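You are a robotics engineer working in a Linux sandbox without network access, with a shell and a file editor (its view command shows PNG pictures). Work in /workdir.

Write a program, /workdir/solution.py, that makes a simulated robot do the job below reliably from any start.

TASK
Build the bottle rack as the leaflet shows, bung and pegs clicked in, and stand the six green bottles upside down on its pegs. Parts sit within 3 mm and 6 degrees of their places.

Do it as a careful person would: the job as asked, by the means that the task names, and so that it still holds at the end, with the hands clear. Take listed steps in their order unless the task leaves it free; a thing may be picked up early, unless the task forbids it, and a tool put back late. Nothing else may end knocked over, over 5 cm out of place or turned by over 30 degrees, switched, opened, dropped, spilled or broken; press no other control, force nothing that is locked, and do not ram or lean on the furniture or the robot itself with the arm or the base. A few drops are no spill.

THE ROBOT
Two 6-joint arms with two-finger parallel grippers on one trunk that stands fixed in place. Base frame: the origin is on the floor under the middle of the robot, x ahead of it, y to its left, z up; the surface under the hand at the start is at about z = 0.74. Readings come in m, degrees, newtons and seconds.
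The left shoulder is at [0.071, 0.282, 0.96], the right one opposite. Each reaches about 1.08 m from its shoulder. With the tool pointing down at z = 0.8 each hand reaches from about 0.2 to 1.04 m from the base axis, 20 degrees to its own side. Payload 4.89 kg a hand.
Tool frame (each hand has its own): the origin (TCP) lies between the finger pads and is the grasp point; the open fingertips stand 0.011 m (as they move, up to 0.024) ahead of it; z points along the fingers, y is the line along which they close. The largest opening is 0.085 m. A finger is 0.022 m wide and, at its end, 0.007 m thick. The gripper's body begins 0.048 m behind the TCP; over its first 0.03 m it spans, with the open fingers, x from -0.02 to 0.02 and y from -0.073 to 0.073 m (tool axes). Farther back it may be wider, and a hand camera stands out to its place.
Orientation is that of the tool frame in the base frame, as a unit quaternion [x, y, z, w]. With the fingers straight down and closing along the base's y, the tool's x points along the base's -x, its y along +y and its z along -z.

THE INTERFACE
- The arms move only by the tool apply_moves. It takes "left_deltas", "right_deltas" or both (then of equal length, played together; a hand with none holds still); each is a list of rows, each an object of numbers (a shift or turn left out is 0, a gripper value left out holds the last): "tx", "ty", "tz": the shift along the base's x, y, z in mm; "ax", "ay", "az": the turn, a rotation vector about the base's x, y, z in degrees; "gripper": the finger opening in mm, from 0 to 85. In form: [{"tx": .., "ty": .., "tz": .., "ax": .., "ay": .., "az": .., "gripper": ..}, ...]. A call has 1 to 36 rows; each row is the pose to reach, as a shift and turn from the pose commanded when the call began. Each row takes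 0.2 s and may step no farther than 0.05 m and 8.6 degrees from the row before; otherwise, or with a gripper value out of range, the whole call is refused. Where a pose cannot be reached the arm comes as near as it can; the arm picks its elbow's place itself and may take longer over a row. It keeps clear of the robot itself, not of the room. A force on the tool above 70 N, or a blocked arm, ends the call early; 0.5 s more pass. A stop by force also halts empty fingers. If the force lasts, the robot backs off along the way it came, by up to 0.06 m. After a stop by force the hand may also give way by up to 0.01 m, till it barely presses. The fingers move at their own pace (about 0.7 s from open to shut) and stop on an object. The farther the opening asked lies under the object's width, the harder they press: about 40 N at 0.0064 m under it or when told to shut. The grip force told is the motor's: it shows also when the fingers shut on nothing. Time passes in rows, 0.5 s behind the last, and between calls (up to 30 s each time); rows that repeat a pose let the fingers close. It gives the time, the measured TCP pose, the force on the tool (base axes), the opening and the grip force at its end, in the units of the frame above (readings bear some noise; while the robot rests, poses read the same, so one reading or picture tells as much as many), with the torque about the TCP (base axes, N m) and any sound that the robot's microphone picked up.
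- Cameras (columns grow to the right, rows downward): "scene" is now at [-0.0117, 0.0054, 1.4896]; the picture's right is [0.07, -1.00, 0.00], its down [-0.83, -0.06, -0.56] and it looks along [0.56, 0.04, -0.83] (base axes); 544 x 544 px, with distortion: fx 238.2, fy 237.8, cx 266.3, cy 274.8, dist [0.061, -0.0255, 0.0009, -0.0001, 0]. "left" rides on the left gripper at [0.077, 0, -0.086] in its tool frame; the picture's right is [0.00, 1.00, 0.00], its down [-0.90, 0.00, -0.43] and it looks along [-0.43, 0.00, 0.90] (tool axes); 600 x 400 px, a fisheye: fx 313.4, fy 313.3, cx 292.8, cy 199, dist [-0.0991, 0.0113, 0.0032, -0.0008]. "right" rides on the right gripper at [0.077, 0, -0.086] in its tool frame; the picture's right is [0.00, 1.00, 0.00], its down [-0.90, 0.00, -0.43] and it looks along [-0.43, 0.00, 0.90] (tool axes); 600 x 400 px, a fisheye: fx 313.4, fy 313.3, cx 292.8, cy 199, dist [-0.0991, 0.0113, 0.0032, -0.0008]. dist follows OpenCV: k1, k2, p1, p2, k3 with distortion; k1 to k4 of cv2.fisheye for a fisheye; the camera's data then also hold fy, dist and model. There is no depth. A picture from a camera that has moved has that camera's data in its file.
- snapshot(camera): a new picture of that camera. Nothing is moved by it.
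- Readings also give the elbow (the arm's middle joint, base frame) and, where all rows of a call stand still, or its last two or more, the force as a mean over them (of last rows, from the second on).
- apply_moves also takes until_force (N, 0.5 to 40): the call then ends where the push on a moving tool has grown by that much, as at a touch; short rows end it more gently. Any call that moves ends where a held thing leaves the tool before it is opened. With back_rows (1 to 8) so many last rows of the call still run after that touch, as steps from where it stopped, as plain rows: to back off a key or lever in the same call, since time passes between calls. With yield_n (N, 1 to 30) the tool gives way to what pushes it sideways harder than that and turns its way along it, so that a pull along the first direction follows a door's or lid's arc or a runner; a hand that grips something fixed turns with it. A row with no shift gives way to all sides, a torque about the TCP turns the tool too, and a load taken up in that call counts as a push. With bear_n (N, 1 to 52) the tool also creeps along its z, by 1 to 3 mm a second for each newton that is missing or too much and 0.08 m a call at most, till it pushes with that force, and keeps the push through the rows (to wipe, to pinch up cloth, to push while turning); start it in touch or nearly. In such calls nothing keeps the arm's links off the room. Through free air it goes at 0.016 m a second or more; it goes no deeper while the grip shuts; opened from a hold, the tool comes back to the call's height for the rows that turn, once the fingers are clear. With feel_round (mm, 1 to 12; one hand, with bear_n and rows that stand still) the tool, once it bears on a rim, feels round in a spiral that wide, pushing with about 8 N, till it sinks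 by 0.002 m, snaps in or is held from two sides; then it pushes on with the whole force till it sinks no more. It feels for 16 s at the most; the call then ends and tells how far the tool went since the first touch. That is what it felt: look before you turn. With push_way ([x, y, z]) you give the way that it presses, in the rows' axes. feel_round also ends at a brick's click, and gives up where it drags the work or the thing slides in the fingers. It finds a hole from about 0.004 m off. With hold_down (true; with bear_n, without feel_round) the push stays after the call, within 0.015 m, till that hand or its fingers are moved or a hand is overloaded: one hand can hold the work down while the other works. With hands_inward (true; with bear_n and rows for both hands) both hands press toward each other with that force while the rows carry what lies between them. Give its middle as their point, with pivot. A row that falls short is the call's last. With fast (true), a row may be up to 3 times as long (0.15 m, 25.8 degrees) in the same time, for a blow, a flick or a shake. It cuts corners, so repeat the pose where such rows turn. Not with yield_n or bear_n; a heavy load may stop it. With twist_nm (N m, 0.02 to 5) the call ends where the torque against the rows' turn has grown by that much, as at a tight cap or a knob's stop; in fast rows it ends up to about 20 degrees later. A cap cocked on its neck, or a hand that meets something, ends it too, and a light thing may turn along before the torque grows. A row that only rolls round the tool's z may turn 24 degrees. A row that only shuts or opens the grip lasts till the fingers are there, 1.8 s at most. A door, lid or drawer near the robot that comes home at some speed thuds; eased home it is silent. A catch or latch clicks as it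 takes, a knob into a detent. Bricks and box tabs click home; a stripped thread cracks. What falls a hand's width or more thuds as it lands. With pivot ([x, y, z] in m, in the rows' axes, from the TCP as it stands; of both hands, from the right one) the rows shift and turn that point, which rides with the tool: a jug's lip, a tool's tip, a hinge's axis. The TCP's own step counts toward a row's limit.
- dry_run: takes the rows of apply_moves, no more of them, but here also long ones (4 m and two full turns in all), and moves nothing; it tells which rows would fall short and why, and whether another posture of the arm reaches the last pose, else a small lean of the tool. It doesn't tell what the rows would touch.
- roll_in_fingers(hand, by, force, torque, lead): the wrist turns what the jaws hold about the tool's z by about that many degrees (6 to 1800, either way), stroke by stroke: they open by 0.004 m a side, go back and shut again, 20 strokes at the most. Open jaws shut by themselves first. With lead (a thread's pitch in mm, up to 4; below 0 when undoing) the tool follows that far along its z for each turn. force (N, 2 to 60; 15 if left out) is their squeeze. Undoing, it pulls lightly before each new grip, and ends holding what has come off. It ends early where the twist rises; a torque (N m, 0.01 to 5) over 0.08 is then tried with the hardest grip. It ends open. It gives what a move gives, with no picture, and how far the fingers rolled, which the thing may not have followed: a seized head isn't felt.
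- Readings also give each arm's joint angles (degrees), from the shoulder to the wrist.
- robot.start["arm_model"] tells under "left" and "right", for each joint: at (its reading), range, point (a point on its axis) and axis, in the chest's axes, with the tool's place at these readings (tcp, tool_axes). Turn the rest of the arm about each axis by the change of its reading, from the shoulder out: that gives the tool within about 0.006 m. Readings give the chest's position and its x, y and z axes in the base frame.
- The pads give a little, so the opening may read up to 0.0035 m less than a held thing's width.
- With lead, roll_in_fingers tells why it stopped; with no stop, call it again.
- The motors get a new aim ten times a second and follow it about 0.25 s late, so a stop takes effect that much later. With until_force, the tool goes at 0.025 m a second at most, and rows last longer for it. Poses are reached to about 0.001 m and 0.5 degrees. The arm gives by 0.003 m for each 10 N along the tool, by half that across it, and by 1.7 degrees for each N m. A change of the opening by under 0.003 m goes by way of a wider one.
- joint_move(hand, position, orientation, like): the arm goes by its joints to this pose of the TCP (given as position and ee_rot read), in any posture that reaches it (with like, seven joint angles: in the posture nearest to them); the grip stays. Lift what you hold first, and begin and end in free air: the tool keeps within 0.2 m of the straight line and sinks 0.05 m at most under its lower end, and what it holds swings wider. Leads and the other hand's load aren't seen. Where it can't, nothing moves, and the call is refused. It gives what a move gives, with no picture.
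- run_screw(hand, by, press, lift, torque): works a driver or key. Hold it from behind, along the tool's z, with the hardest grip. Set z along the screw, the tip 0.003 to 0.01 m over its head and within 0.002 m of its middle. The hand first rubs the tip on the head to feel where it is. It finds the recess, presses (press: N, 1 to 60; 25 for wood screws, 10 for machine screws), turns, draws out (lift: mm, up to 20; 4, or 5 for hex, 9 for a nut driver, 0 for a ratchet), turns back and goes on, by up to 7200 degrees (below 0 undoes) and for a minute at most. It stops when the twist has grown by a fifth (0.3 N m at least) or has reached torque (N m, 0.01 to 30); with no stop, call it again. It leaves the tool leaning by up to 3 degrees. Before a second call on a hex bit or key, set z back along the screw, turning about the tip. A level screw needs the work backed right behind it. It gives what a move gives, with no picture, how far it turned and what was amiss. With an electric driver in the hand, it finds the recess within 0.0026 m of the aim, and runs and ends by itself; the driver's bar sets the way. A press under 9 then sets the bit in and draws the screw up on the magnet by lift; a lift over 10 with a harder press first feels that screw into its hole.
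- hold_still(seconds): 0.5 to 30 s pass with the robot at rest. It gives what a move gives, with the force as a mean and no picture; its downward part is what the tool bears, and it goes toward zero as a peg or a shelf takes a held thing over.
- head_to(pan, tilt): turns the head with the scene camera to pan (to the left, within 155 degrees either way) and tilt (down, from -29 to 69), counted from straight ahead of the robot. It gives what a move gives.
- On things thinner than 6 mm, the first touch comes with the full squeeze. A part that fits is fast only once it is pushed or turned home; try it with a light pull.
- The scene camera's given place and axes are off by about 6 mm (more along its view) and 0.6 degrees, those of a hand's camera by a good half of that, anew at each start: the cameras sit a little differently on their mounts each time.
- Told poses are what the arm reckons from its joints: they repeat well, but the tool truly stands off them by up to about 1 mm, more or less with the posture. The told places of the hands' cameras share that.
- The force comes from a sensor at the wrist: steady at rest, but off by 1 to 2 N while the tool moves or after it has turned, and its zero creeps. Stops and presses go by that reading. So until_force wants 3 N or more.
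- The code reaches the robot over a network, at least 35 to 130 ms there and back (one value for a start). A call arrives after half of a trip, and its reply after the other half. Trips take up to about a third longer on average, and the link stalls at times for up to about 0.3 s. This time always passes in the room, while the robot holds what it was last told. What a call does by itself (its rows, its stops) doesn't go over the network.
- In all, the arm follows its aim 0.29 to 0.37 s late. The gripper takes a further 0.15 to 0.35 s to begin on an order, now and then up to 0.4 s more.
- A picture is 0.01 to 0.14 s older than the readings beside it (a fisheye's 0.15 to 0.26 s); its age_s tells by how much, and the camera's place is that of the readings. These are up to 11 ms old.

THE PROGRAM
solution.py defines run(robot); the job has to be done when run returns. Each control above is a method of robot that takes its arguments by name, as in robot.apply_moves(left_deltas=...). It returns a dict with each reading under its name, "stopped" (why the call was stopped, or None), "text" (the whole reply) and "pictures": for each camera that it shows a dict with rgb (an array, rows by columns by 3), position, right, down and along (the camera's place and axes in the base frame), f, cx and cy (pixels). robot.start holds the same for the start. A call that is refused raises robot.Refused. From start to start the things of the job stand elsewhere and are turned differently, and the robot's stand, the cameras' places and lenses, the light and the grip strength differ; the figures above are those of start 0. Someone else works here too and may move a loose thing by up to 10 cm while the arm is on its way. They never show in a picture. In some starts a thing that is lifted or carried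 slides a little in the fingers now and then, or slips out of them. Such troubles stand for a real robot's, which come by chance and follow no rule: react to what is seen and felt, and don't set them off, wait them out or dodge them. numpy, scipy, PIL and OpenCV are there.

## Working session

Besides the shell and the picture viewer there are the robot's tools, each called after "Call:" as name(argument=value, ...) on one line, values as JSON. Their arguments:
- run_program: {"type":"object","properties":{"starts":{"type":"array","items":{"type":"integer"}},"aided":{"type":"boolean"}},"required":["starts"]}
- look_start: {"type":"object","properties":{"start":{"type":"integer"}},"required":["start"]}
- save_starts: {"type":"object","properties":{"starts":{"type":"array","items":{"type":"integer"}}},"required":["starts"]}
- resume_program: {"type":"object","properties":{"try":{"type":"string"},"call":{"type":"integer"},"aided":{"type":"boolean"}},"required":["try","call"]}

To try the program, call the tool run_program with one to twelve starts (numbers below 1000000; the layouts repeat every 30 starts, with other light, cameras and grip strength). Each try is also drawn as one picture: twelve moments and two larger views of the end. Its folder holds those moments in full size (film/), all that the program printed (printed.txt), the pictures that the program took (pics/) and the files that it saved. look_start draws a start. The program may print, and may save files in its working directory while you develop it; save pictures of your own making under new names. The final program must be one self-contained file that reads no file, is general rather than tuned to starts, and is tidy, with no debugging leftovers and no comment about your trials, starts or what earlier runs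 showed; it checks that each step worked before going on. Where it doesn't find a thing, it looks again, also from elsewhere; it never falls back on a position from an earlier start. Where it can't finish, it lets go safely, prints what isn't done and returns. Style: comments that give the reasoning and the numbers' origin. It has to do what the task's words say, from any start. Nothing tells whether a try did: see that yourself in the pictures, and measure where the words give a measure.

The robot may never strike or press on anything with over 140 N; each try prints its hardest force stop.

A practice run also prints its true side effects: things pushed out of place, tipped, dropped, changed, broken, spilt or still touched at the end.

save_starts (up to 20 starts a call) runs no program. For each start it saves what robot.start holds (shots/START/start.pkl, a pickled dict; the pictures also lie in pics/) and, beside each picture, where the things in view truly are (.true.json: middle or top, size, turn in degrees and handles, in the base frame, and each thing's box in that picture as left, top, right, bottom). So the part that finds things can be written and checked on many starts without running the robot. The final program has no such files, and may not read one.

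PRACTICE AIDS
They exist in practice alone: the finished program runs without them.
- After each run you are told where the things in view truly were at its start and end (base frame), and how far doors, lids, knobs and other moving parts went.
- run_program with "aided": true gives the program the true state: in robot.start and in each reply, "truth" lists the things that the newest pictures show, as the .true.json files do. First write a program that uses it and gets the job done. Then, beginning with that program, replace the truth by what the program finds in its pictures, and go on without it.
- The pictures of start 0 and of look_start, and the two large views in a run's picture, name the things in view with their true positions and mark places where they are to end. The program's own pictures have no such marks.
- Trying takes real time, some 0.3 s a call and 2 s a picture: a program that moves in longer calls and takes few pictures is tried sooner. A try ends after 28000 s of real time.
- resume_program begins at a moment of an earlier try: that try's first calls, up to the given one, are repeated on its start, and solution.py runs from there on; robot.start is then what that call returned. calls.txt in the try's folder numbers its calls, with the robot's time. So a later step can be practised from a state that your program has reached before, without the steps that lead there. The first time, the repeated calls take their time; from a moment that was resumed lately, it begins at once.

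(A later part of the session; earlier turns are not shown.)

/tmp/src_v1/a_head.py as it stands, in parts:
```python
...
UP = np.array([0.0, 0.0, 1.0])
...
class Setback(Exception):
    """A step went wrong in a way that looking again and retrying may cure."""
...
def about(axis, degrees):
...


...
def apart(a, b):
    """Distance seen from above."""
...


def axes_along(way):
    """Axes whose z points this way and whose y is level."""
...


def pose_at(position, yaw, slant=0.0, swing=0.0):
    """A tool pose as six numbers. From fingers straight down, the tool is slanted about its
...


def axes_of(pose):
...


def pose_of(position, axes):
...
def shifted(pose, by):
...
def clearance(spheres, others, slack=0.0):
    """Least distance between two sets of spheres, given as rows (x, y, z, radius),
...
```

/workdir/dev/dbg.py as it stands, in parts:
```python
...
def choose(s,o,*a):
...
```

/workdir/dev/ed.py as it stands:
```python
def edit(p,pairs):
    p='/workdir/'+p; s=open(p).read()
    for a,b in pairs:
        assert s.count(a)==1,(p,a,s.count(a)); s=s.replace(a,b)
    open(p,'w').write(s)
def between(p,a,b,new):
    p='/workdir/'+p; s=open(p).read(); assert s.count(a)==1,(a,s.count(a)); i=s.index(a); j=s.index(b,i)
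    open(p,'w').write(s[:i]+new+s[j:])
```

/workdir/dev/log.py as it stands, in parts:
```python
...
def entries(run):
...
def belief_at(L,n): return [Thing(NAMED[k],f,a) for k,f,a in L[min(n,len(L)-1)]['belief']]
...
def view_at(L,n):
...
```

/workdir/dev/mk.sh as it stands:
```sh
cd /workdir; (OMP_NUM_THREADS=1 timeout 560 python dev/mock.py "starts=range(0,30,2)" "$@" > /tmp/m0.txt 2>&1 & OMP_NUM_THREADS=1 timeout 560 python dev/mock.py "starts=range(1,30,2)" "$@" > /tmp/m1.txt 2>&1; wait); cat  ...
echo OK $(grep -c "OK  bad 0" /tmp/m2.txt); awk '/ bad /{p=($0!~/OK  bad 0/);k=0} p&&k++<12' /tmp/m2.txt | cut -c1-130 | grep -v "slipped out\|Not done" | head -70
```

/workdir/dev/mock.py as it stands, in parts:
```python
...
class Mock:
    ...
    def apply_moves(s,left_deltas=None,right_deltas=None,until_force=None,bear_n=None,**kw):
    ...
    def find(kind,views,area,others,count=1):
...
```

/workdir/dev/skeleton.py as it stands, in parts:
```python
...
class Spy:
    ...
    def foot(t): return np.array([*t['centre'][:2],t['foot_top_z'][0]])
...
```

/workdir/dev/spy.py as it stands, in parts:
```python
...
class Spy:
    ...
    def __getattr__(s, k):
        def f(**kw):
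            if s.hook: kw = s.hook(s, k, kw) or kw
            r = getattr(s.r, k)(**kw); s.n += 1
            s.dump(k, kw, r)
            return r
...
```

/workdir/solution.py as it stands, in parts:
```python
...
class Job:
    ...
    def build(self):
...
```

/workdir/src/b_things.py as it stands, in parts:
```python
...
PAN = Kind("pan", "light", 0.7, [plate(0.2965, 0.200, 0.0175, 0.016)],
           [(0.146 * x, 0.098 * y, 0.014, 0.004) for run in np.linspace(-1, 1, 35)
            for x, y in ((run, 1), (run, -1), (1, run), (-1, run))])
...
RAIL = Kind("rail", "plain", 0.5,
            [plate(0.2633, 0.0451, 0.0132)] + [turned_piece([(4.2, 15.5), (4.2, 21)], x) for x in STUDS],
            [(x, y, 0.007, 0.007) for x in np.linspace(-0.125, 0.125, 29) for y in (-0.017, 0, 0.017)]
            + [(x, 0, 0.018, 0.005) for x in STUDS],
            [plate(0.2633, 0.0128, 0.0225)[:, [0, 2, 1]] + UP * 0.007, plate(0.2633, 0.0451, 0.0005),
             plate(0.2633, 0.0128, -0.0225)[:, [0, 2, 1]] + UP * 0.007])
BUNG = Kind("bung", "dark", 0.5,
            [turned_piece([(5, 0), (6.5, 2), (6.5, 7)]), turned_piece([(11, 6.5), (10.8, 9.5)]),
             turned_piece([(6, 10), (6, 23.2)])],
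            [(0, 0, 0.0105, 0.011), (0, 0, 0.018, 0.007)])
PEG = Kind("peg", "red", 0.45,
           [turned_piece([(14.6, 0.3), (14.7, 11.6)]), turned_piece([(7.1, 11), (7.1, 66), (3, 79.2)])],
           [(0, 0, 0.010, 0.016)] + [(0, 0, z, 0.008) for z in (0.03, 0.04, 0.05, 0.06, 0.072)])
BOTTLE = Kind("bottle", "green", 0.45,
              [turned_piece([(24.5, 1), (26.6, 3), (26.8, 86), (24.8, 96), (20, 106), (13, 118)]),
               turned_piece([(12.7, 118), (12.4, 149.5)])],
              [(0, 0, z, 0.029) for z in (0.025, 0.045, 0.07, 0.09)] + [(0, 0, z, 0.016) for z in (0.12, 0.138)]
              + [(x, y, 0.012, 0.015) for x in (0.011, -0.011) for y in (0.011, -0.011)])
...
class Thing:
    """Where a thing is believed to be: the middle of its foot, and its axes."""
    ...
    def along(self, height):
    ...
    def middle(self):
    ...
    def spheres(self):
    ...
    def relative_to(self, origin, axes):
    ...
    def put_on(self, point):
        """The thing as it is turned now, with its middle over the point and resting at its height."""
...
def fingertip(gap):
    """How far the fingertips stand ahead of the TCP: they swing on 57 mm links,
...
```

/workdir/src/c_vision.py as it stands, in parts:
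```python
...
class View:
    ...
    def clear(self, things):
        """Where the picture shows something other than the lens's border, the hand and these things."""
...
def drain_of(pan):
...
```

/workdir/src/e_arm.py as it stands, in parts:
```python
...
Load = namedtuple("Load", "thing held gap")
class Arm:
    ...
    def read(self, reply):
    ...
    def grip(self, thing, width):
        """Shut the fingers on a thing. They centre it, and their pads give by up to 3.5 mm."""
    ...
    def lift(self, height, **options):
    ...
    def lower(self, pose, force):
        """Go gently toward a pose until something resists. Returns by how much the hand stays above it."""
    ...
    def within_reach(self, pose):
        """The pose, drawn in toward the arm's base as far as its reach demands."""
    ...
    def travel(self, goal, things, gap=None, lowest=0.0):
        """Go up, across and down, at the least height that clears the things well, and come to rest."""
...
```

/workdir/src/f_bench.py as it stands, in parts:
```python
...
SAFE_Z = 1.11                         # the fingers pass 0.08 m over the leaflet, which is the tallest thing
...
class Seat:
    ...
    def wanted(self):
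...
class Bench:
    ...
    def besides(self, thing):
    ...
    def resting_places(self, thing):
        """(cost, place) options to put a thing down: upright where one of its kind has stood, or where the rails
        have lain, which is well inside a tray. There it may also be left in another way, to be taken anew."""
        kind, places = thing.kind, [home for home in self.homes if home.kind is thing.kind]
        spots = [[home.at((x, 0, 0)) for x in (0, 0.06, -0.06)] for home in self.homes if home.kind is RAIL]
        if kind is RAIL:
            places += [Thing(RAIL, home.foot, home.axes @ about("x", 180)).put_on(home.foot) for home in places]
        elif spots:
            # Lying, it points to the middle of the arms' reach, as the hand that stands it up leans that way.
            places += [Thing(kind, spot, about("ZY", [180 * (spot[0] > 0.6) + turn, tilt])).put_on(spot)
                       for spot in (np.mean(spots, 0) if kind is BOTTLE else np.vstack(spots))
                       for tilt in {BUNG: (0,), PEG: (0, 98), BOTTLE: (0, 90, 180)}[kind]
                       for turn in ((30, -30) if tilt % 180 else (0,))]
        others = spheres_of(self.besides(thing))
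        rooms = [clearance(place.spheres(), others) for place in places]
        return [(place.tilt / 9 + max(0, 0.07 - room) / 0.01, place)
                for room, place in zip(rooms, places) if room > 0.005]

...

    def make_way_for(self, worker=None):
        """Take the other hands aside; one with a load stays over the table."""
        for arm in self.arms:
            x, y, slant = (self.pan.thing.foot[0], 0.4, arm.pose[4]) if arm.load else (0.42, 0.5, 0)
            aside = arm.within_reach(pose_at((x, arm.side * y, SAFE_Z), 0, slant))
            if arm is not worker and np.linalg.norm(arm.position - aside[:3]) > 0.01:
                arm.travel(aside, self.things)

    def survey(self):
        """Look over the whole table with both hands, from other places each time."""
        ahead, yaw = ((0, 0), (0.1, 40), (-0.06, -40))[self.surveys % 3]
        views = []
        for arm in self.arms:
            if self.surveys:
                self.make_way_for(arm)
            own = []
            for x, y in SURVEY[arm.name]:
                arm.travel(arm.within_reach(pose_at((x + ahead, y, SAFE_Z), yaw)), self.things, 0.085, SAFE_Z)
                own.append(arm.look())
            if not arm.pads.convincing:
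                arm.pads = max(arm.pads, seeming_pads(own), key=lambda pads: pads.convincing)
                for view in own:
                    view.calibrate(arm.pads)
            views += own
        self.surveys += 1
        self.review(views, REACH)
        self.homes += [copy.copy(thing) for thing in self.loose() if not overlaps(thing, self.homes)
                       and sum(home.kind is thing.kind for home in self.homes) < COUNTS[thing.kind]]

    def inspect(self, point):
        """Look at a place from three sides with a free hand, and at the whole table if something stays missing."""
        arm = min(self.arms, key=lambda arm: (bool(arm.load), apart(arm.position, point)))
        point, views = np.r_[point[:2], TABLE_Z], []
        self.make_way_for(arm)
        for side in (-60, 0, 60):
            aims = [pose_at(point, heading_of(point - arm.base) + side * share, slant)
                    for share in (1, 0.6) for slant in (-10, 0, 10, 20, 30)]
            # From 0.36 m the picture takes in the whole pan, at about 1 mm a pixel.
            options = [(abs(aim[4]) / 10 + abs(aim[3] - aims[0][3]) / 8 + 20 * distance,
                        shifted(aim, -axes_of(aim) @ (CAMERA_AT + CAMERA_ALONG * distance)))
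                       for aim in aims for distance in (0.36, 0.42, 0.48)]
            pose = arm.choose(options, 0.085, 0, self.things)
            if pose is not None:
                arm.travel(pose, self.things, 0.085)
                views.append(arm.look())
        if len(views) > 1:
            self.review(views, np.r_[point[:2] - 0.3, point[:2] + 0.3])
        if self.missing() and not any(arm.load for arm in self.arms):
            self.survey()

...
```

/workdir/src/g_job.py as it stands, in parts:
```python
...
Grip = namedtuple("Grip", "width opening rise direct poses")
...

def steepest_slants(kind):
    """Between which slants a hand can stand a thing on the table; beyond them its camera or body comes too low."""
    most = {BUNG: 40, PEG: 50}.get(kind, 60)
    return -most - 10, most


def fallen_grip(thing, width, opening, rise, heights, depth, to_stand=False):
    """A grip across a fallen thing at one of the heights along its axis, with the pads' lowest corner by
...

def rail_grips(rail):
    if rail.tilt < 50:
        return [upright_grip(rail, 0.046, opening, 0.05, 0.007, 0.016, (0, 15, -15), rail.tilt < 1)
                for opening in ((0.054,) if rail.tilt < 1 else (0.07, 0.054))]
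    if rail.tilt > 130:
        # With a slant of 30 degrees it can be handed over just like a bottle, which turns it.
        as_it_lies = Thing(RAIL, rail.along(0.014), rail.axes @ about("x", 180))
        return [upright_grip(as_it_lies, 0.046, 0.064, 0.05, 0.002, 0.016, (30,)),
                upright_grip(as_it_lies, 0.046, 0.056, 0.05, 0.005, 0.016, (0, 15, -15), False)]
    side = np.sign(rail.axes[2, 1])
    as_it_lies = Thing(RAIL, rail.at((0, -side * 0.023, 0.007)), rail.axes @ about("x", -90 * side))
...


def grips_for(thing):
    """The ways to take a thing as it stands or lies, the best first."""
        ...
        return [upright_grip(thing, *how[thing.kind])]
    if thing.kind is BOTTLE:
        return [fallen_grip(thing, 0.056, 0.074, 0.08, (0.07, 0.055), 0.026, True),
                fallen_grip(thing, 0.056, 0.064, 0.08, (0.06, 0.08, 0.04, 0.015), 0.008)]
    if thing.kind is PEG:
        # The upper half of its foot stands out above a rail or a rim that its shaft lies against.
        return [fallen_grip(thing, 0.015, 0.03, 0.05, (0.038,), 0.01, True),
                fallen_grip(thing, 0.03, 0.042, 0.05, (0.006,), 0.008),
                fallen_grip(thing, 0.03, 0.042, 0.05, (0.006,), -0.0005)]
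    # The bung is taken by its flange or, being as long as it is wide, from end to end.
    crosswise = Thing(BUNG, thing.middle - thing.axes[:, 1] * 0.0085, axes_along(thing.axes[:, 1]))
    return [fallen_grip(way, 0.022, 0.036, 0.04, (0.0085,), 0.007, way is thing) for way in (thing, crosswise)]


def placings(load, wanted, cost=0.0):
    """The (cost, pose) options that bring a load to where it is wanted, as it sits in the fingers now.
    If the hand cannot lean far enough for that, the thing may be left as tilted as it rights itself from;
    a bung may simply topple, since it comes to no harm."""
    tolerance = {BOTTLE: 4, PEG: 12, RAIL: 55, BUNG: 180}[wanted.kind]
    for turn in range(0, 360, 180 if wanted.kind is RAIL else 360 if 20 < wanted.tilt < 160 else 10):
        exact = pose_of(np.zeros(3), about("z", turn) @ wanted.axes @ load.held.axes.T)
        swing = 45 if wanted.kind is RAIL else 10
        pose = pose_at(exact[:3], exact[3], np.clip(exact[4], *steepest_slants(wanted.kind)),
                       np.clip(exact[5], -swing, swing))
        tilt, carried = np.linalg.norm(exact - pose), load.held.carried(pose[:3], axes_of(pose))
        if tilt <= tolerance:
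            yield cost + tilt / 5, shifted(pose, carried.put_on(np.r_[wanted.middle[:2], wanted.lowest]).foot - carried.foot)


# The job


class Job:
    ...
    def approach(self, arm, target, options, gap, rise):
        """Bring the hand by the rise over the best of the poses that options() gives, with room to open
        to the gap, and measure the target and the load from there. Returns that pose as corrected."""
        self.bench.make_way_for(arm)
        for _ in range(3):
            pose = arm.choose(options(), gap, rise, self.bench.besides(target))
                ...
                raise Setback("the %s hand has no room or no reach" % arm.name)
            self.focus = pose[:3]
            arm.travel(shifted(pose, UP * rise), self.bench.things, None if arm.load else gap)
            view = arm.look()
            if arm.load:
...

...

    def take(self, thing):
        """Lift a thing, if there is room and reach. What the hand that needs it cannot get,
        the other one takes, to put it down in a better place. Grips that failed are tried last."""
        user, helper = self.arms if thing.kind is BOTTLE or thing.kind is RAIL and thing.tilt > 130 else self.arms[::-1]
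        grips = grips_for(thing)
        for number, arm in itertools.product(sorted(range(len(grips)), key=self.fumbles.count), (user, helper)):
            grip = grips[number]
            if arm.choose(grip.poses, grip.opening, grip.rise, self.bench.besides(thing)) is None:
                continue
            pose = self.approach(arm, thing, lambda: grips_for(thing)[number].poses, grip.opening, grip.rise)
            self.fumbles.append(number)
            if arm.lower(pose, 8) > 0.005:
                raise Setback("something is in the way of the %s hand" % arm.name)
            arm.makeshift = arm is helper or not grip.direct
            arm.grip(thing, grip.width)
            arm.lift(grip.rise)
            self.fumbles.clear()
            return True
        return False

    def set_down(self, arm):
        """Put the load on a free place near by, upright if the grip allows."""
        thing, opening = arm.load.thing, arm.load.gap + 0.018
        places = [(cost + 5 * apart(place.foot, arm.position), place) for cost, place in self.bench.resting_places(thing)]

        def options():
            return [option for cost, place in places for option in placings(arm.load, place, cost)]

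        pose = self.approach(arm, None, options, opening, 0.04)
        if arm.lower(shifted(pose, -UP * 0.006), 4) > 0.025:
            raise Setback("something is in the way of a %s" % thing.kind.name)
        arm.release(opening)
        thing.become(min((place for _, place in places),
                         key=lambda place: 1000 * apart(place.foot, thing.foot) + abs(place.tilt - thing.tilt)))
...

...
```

```bash
cd /workdir && python - <<'EOF'
exec(open('/workdir/dev/ed.py').read())
between('src/f_bench.py','    def make_way_for(','    def survey(','''    def make_way_for(self, worker=None, goal=None):
        """Take the other hands aside, and farther if the worker will come near. A load stays over the table."""
        for arm in self.arms:
            x, y, slant = (self.pan.thing.foot[0], 0.4, arm.pose[4]) if arm.load else (0.42, 0.5, 0)
            aside = arm.within_reach(pose_at((x, arm.side * y, SAFE_Z), 0, slant))
            if goal is not None and not arm.load and min(apart(aside, p) for p in worker.spheres(goal, 0)) < 0.2:
                aside = shifted(aside, (-0.16, arm.side * 0.08, 0.05))
            if arm is not worker and np.linalg.norm(arm.position - aside[:3]) > 0.01:
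                arm.travel(aside, self.things)

''')
edit('src/f_bench.py',[('''        self.make_way_for(arm)
        for side in (-60''','''        for side in (-60'''),
('''                arm.travel(pose, self.things, 0.085)
''','''                self.make_way_for(arm, pose)
                arm.travel(pose, self.things, 0.085)
''')])
between('src/g_job.py','def steepest_slants(','def rail_grips(','''def fallen_grip(thing, width, opening, rise, heights, depth, slants=(-150, 150)):
    """A grip across a fallen thing at one of the heights along its axis, with the pads' lowest corner by up to
    depth under it. The slants count from its axis: the smaller they are, the easier it is to stand it up."""
    poses = []
    for height, yaw, slant in itertools.product(heights, (0, 180), range(slants[0], slants[1] + 1, 5)):
        point = thing.along(height)
        axes = thing.axes @ axes_of(pose_at(point, yaw, slant))
        sine, cosine = axes[2, 0], -axes[2, 2]
        if cosine < 0.5:
            continue
        inset = min(0.018, min(depth, point[2] - thing.lowest - 0.002) / (cosine + abs(sine)))
        tcp = point - axes @ (-np.sign(sine) * np.clip(0.011 - inset, 0, 0.02 * abs(sine)), 0, fingertip(width) - inset)
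        palm = np.c_[tcp + [(0.02, 0, -0.048), (-0.02, 0, -0.048)] @ axes.T, (0, 0)]
        if clearance(palm, thing.spheres()) > 0:
            poses.append((abs(slant) / 20 + 3 * (1 - cosine) + 3 * heights.index(height), pose_of(tcp, axes)))
    return Grip(width, opening, rise, False, poses)


''')
between('src/g_job.py','''    if thing.kind is BOTTLE:
        return [fallen''','\n# The job','''    if thing.kind is BOTTLE:
        return [fallen_grip(thing, 0.056, 0.074, 0.08, (0.07,), 0.026, (-70, 60)),
                fallen_grip(thing, 0.056, 0.07, 0.08, (0.08,), 0.026, (65, 85)),
                fallen_grip(thing, 0.056, 0.064, 0.08, (0.06, 0.08, 0.04, 0.015), 0.01)]
    if thing.kind is PEG:
        # The upper half of its foot stands out above a rail or a rim that its shaft lies against.
        return [fallen_grip(thing, 0.015, 0.03, 0.05, (0.038,), 0.01, (-60, 50)),
                fallen_grip(thing, 0.015, 0.026, 0.05, (0.028, 0.04), 0.01),
                fallen_grip(thing, 0.03, 0.042, 0.05, (0.006,), 0.005),
                fallen_grip(thing, 0.03, 0.042, 0.05, (0.006,), -0.0005)]
    # The bung is taken by its flange or, being as long as it is wide, from end to end.
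    crosswise = Thing(BUNG, thing.middle - thing.axes[:, 1] * 0.0085, axes_along(thing.axes[:, 1]))
    return [fallen_grip(way, 0.022, 0.036, 0.04, (0.0085,), 0.007, (-most, most))
            for way, most in ((thing, 40), (thing, 70), (thing, 150), (crosswise, 150))]


def placings(load, wanted, cost=0.0):
    """The (cost, pose) options that bring a load to where it is wanted, as it sits in the fingers now. Close over
    the table the hand can only lean so far; a rail then drops flat from the tilt that is left, and the bung
    either stands or topples into a new try."""
    slant, swing, tolerance = {BUNG: (45, 20, 360), RAIL: (40, 45, 55)}.get(wanted.kind, (90, 10, 2))
    for turn in range(0, 360, 180 if wanted.kind is RAIL else 360 if 20 < wanted.tilt < 160 else 10):
        exact = pose_of(np.zeros(3), about("z", turn) @ wanted.axes @ load.held.axes.T)
        pose = np.r_[exact[:4], np.clip(exact[4:], (-slant, -swing), (slant, swing))]
        tilt, carried = np.linalg.norm(exact - pose), load.held.carried(pose[:3], axes_of(pose))
        if tilt <= tolerance:
            resting = carried.put_on(np.r_[wanted.middle[:2], wanted.lowest])
            yield cost + tilt / 5, shifted(pose, resting.foot - carried.foot)

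''')
edit('src/g_job.py',[
('''        self.bench.make_way_for(arm)
        for _ in range(3):''','''        for _ in range(3):'''),
('''            self.focus = pose[:3]
''','''            self.focus = pose[:3]
            self.bench.make_way_for(arm, pose)
'''),
])
between('src/g_job.py','    def take(self','        if arm.lower(shifted(pose, -UP * 0.006)','''    def take(self, thing):
        """Lift a thing, if there is room and reach. What the hand that needs it cannot get,
        the other one takes, to put it down in a better place. Grips that failed are tried last."""
        user, helper = self.arms if thing.kind is BOTTLE or thing.kind is RAIL and thing.tilt > 130 else self.arms[::-1]
        grips, others = grips_for(thing), self.bench.besides(thing)
        for number, arm in itertools.product(sorted(range(len(grips)), key=self.fumbles.count), (user, helper)):
            width, opening, rise, direct, poses = grips[number]
            pose = arm.choose(poses, opening, rise, others)
            if pose is None:
                continue
            arm.makeshift = arm is helper or not direct
            load = Load(thing, thing.relative_to(pose[:3], axes_of(pose)), width)
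            if arm.makeshift and arm.choose(self.ways_down(load), width + 0.018, 0.04, others) is None:
                continue
            pose = self.approach(arm, thing, lambda: grips_for(thing)[number].poses, opening, rise)
            self.fumbles.append(number)
            if arm.lower(pose, 8) > 0.005:
                raise Setback("something is in the way of the %s hand" % arm.name)
            arm.grip(thing, width)
            arm.lift(rise)
            self.fumbles.clear()
            return True
        return False

    def ways_down(self, load):
        return [option for cost, place in self.bench.resting_places(load.thing)
                for option in placings(load, place, cost)]

    def set_down(self, arm):
        """Put the load on a free place near by, upright if the grip allows."""
        thing, opening = arm.load.thing, arm.load.gap + 0.018
        pose = self.approach(arm, None, lambda: self.ways_down(arm.load), opening, 0.04)
''')
edit('src/g_job.py',[("place for _, place in places),","place for _, place in self.bench.resting_places(thing)),")])
edit('src/f_bench.py',[("max(0, 0.07 - room) / 0.01, place)","max(0, 0.07 - room) / 0.01 + 5 * apart(place.foot, thing.foot), place)"),("place.tilt / 9 +","place.tilt / 5 +")])
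EOF
sh dev/mk.sh slips=3 seed=2
```

```text
OK 28
5 2 OK  bad 5 time 773 calls 387 pics 80 cpu 21 minroom 0.0061 bottle 129
      108 let go peg drop 0.000 -> [ 0.47 -0.02  0.78] tilt 0 yaw -16
      117 EVENT slip peg drop 0.013 -> [0.68 0.24 0.76] tilt 98 yaw 165
      136 let go peg drop 0.000 -> [ 0.57 -0.2   0.78] tilt 0 yaw -20
      329 EVENT slip bottle drop 0.205 -> [0.52 0.24 0.77] tilt 90 yaw -4
      346 BAD posture left [ 0.51  0.32  0.82 10.   60.81 -0.  ] 0.597 False
      347 BAD posture left [ 0.51  0.32  0.81 10.   61.15 -0.  ] 0.591 False
      348 let go bottle drop 0.000 -> [0.51 0.32 0.82] tilt 0 yaw 10
      354 EVENT slip bottle drop 0.050 -> [0.51 0.32 0.82] tilt 0 yaw 10
15 2 OK  bad 3 time 799 calls 404 pics 84 cpu 23 minroom -0.002 leaflet 107
      107 BAD hit right leaflet -0.001 [ 0.99 -0.21  0.86 80.   35.   -0.  ]
      121 EVENT slip peg drop 0.050 -> [0.65 0.03 0.76] tilt 98 yaw -14
      133 >> Setback: the right hand missed a peg.
      135 let go peg drop 0.000 -> [0.65 0.03 0.76] tilt 98 yaw -14
      151 let go peg drop 0.011 -> [ 0.68 -0.21  0.76] tilt 98 yaw 143
      154 >> Setback: a peg is not where it was seen.
      172 let go peg drop 0.000 -> [ 0.62 -0.2   0.78] tilt 0 yaw 10
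      342 EVENT slip bottle drop 0.233 -> [0.5  0.07 0.77] tilt 90 yaw 56
      363 let go bottle drop 0.000 -> [ 0.62 -0.24  0.77] tilt 90 yaw -16
```

```bash
cd /workdir && python - <<'EOF'
exec(open('/workdir/dev/ed.py').read())
edit('src/g_job.py',[("(0.028, 0.04), 0.01),","(0.034,), 0.01, (-120, 120)),")])
edit('dev/spy.py',[('''            if s.hook: kw = s.hook(s, k, kw) or kw
            r = getattr(s.r, k)(**kw); s.n += 1
''','''            r = (s.hook and s.hook(s, k, kw)) or getattr(s.r, k)(**kw); s.n += 1
''')])
EOF
cat > dev/drops.py <<'EOF'
# practice only: let the load go on purpose now and then, to exercise the recovery
DROPS = %s      # kind: (chance per grasp, most drops)
def HOOK(s, k, kw):
    if not hasattr(s, 'rng'):
        s.rng = np.random.default_rng(int(abs(s.start['pictures']['left']['f'] * 1e3 + s.start['left_position'][0] * 1e7)) + DROPS.get('seed', 0)); s.plan = {}; s.done = {}
    if k != 'apply_moves' or 'bear_n' in kw: return
    h = 'left' if 'left_deltas' in kw else 'right'; arm = getattr(s.job, h); rows = kw[h + '_deltas']
    if not arm.load: s.plan.pop(h, None); return
    if all(a.load for a in s.job.arms) or arm.clicked and arm.load.thing.lowest < 0.76 and 'lift' not in str(sys._getframe(4)): return
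    name = arm.load.thing.kind.name; chance, most = DROPS.get(name, (0, 0))
    if h not in s.plan:
        s.plan[h] = int(s.rng.integers(2, 50 if name == 'bottle' else 24)) if s.rng.random() < chance and s.done.get(name, 0) < most and not arm.makeshift else 10 ** 6
    if s.plan[h] >= len(rows): s.plan[h] -= len(rows); return
    i = s.plan.pop(h); s.done[name] = s.done.get(name, 0) + 1
    rows = [dict(r) for r in (rows + rows[-1:] * 4)[:min(i + 4, 36)]]; rows[i]['gripper'] = min(85, arm.gap * 1000 + 25)
    r = s.r.apply_moves(**{h + '_deltas': rows})
    if abs(pose_of(r[h + '_position'], Rotation.from_quat(r[h + '_ee_rot']).as_matrix())[5]) > 25:     # it lies on the lower finger: jerk away
        back = -Rotation.from_quat(r[h + '_ee_rot']).as_matrix()[:, 2] * 40
        r = s.r.apply_moves(**{h + '_deltas': [dict(tx=back[0], ty=back[1], tz=back[2])] * 2})
    print('DROP', name, h, np.round(r[h + '_position'], 2))
    return dict(r, stopped='the held thing left the tool')
EOF
cat > /tmp/t.py <<'EOF'
exec(open('/workdir/dev/log.py').read().split("if __name__")[0])
L=entries('016_start10')
for ns in((70,72,74),(104,106,108)):
    V=[view_at(L,n) for n in ns]; B=belief_at(L,ns[0]); t0=time.time()
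    F=find(RAIL,V,np.r_[0.46,-0.38,1.06,0.22],B+[drain_of([t for t in B if t.kind is PAN][0])],1)
    print([(f.middle.round(3).tolist(),round(f.yaw,1),round(f.tilt,1),round(f.match,2),round(f.seen,1)) for f in F],time.time()-t0)
EOF
python /tmp/t.py
```

```text
[([0.803, -0.107, 0.764], -90.8, 176.8, 0.96, 3.0)] 13.00403356552124
[([0.808, -0.106, 0.755], -88.5, 179.1, 0.97, 2.8)] 11.25542950630188
```

```bash
cd /workdir && cat > dev/build.sh <<'EOF'
# build.sh [spy [drops-dict]]
cd /workdir; cat src/*.py > solution.py
[ -n "$1" ] && cat dev/spy.py >> solution.py
[ -n "$2" ] && python -c "import sys; print(open('dev/drops.py').read().replace('%s', sys.argv[1], 1))" "$2" >> solution.py
python -c "import solution" && echo built; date
EOF
sh dev/build.sh spy "{'bung': (0.7,1), 'rail': (0.4,1), 'peg': (0.2,2), 'bottle': (0.25,3)}"
```

```text
built
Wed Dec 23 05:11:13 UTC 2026
```

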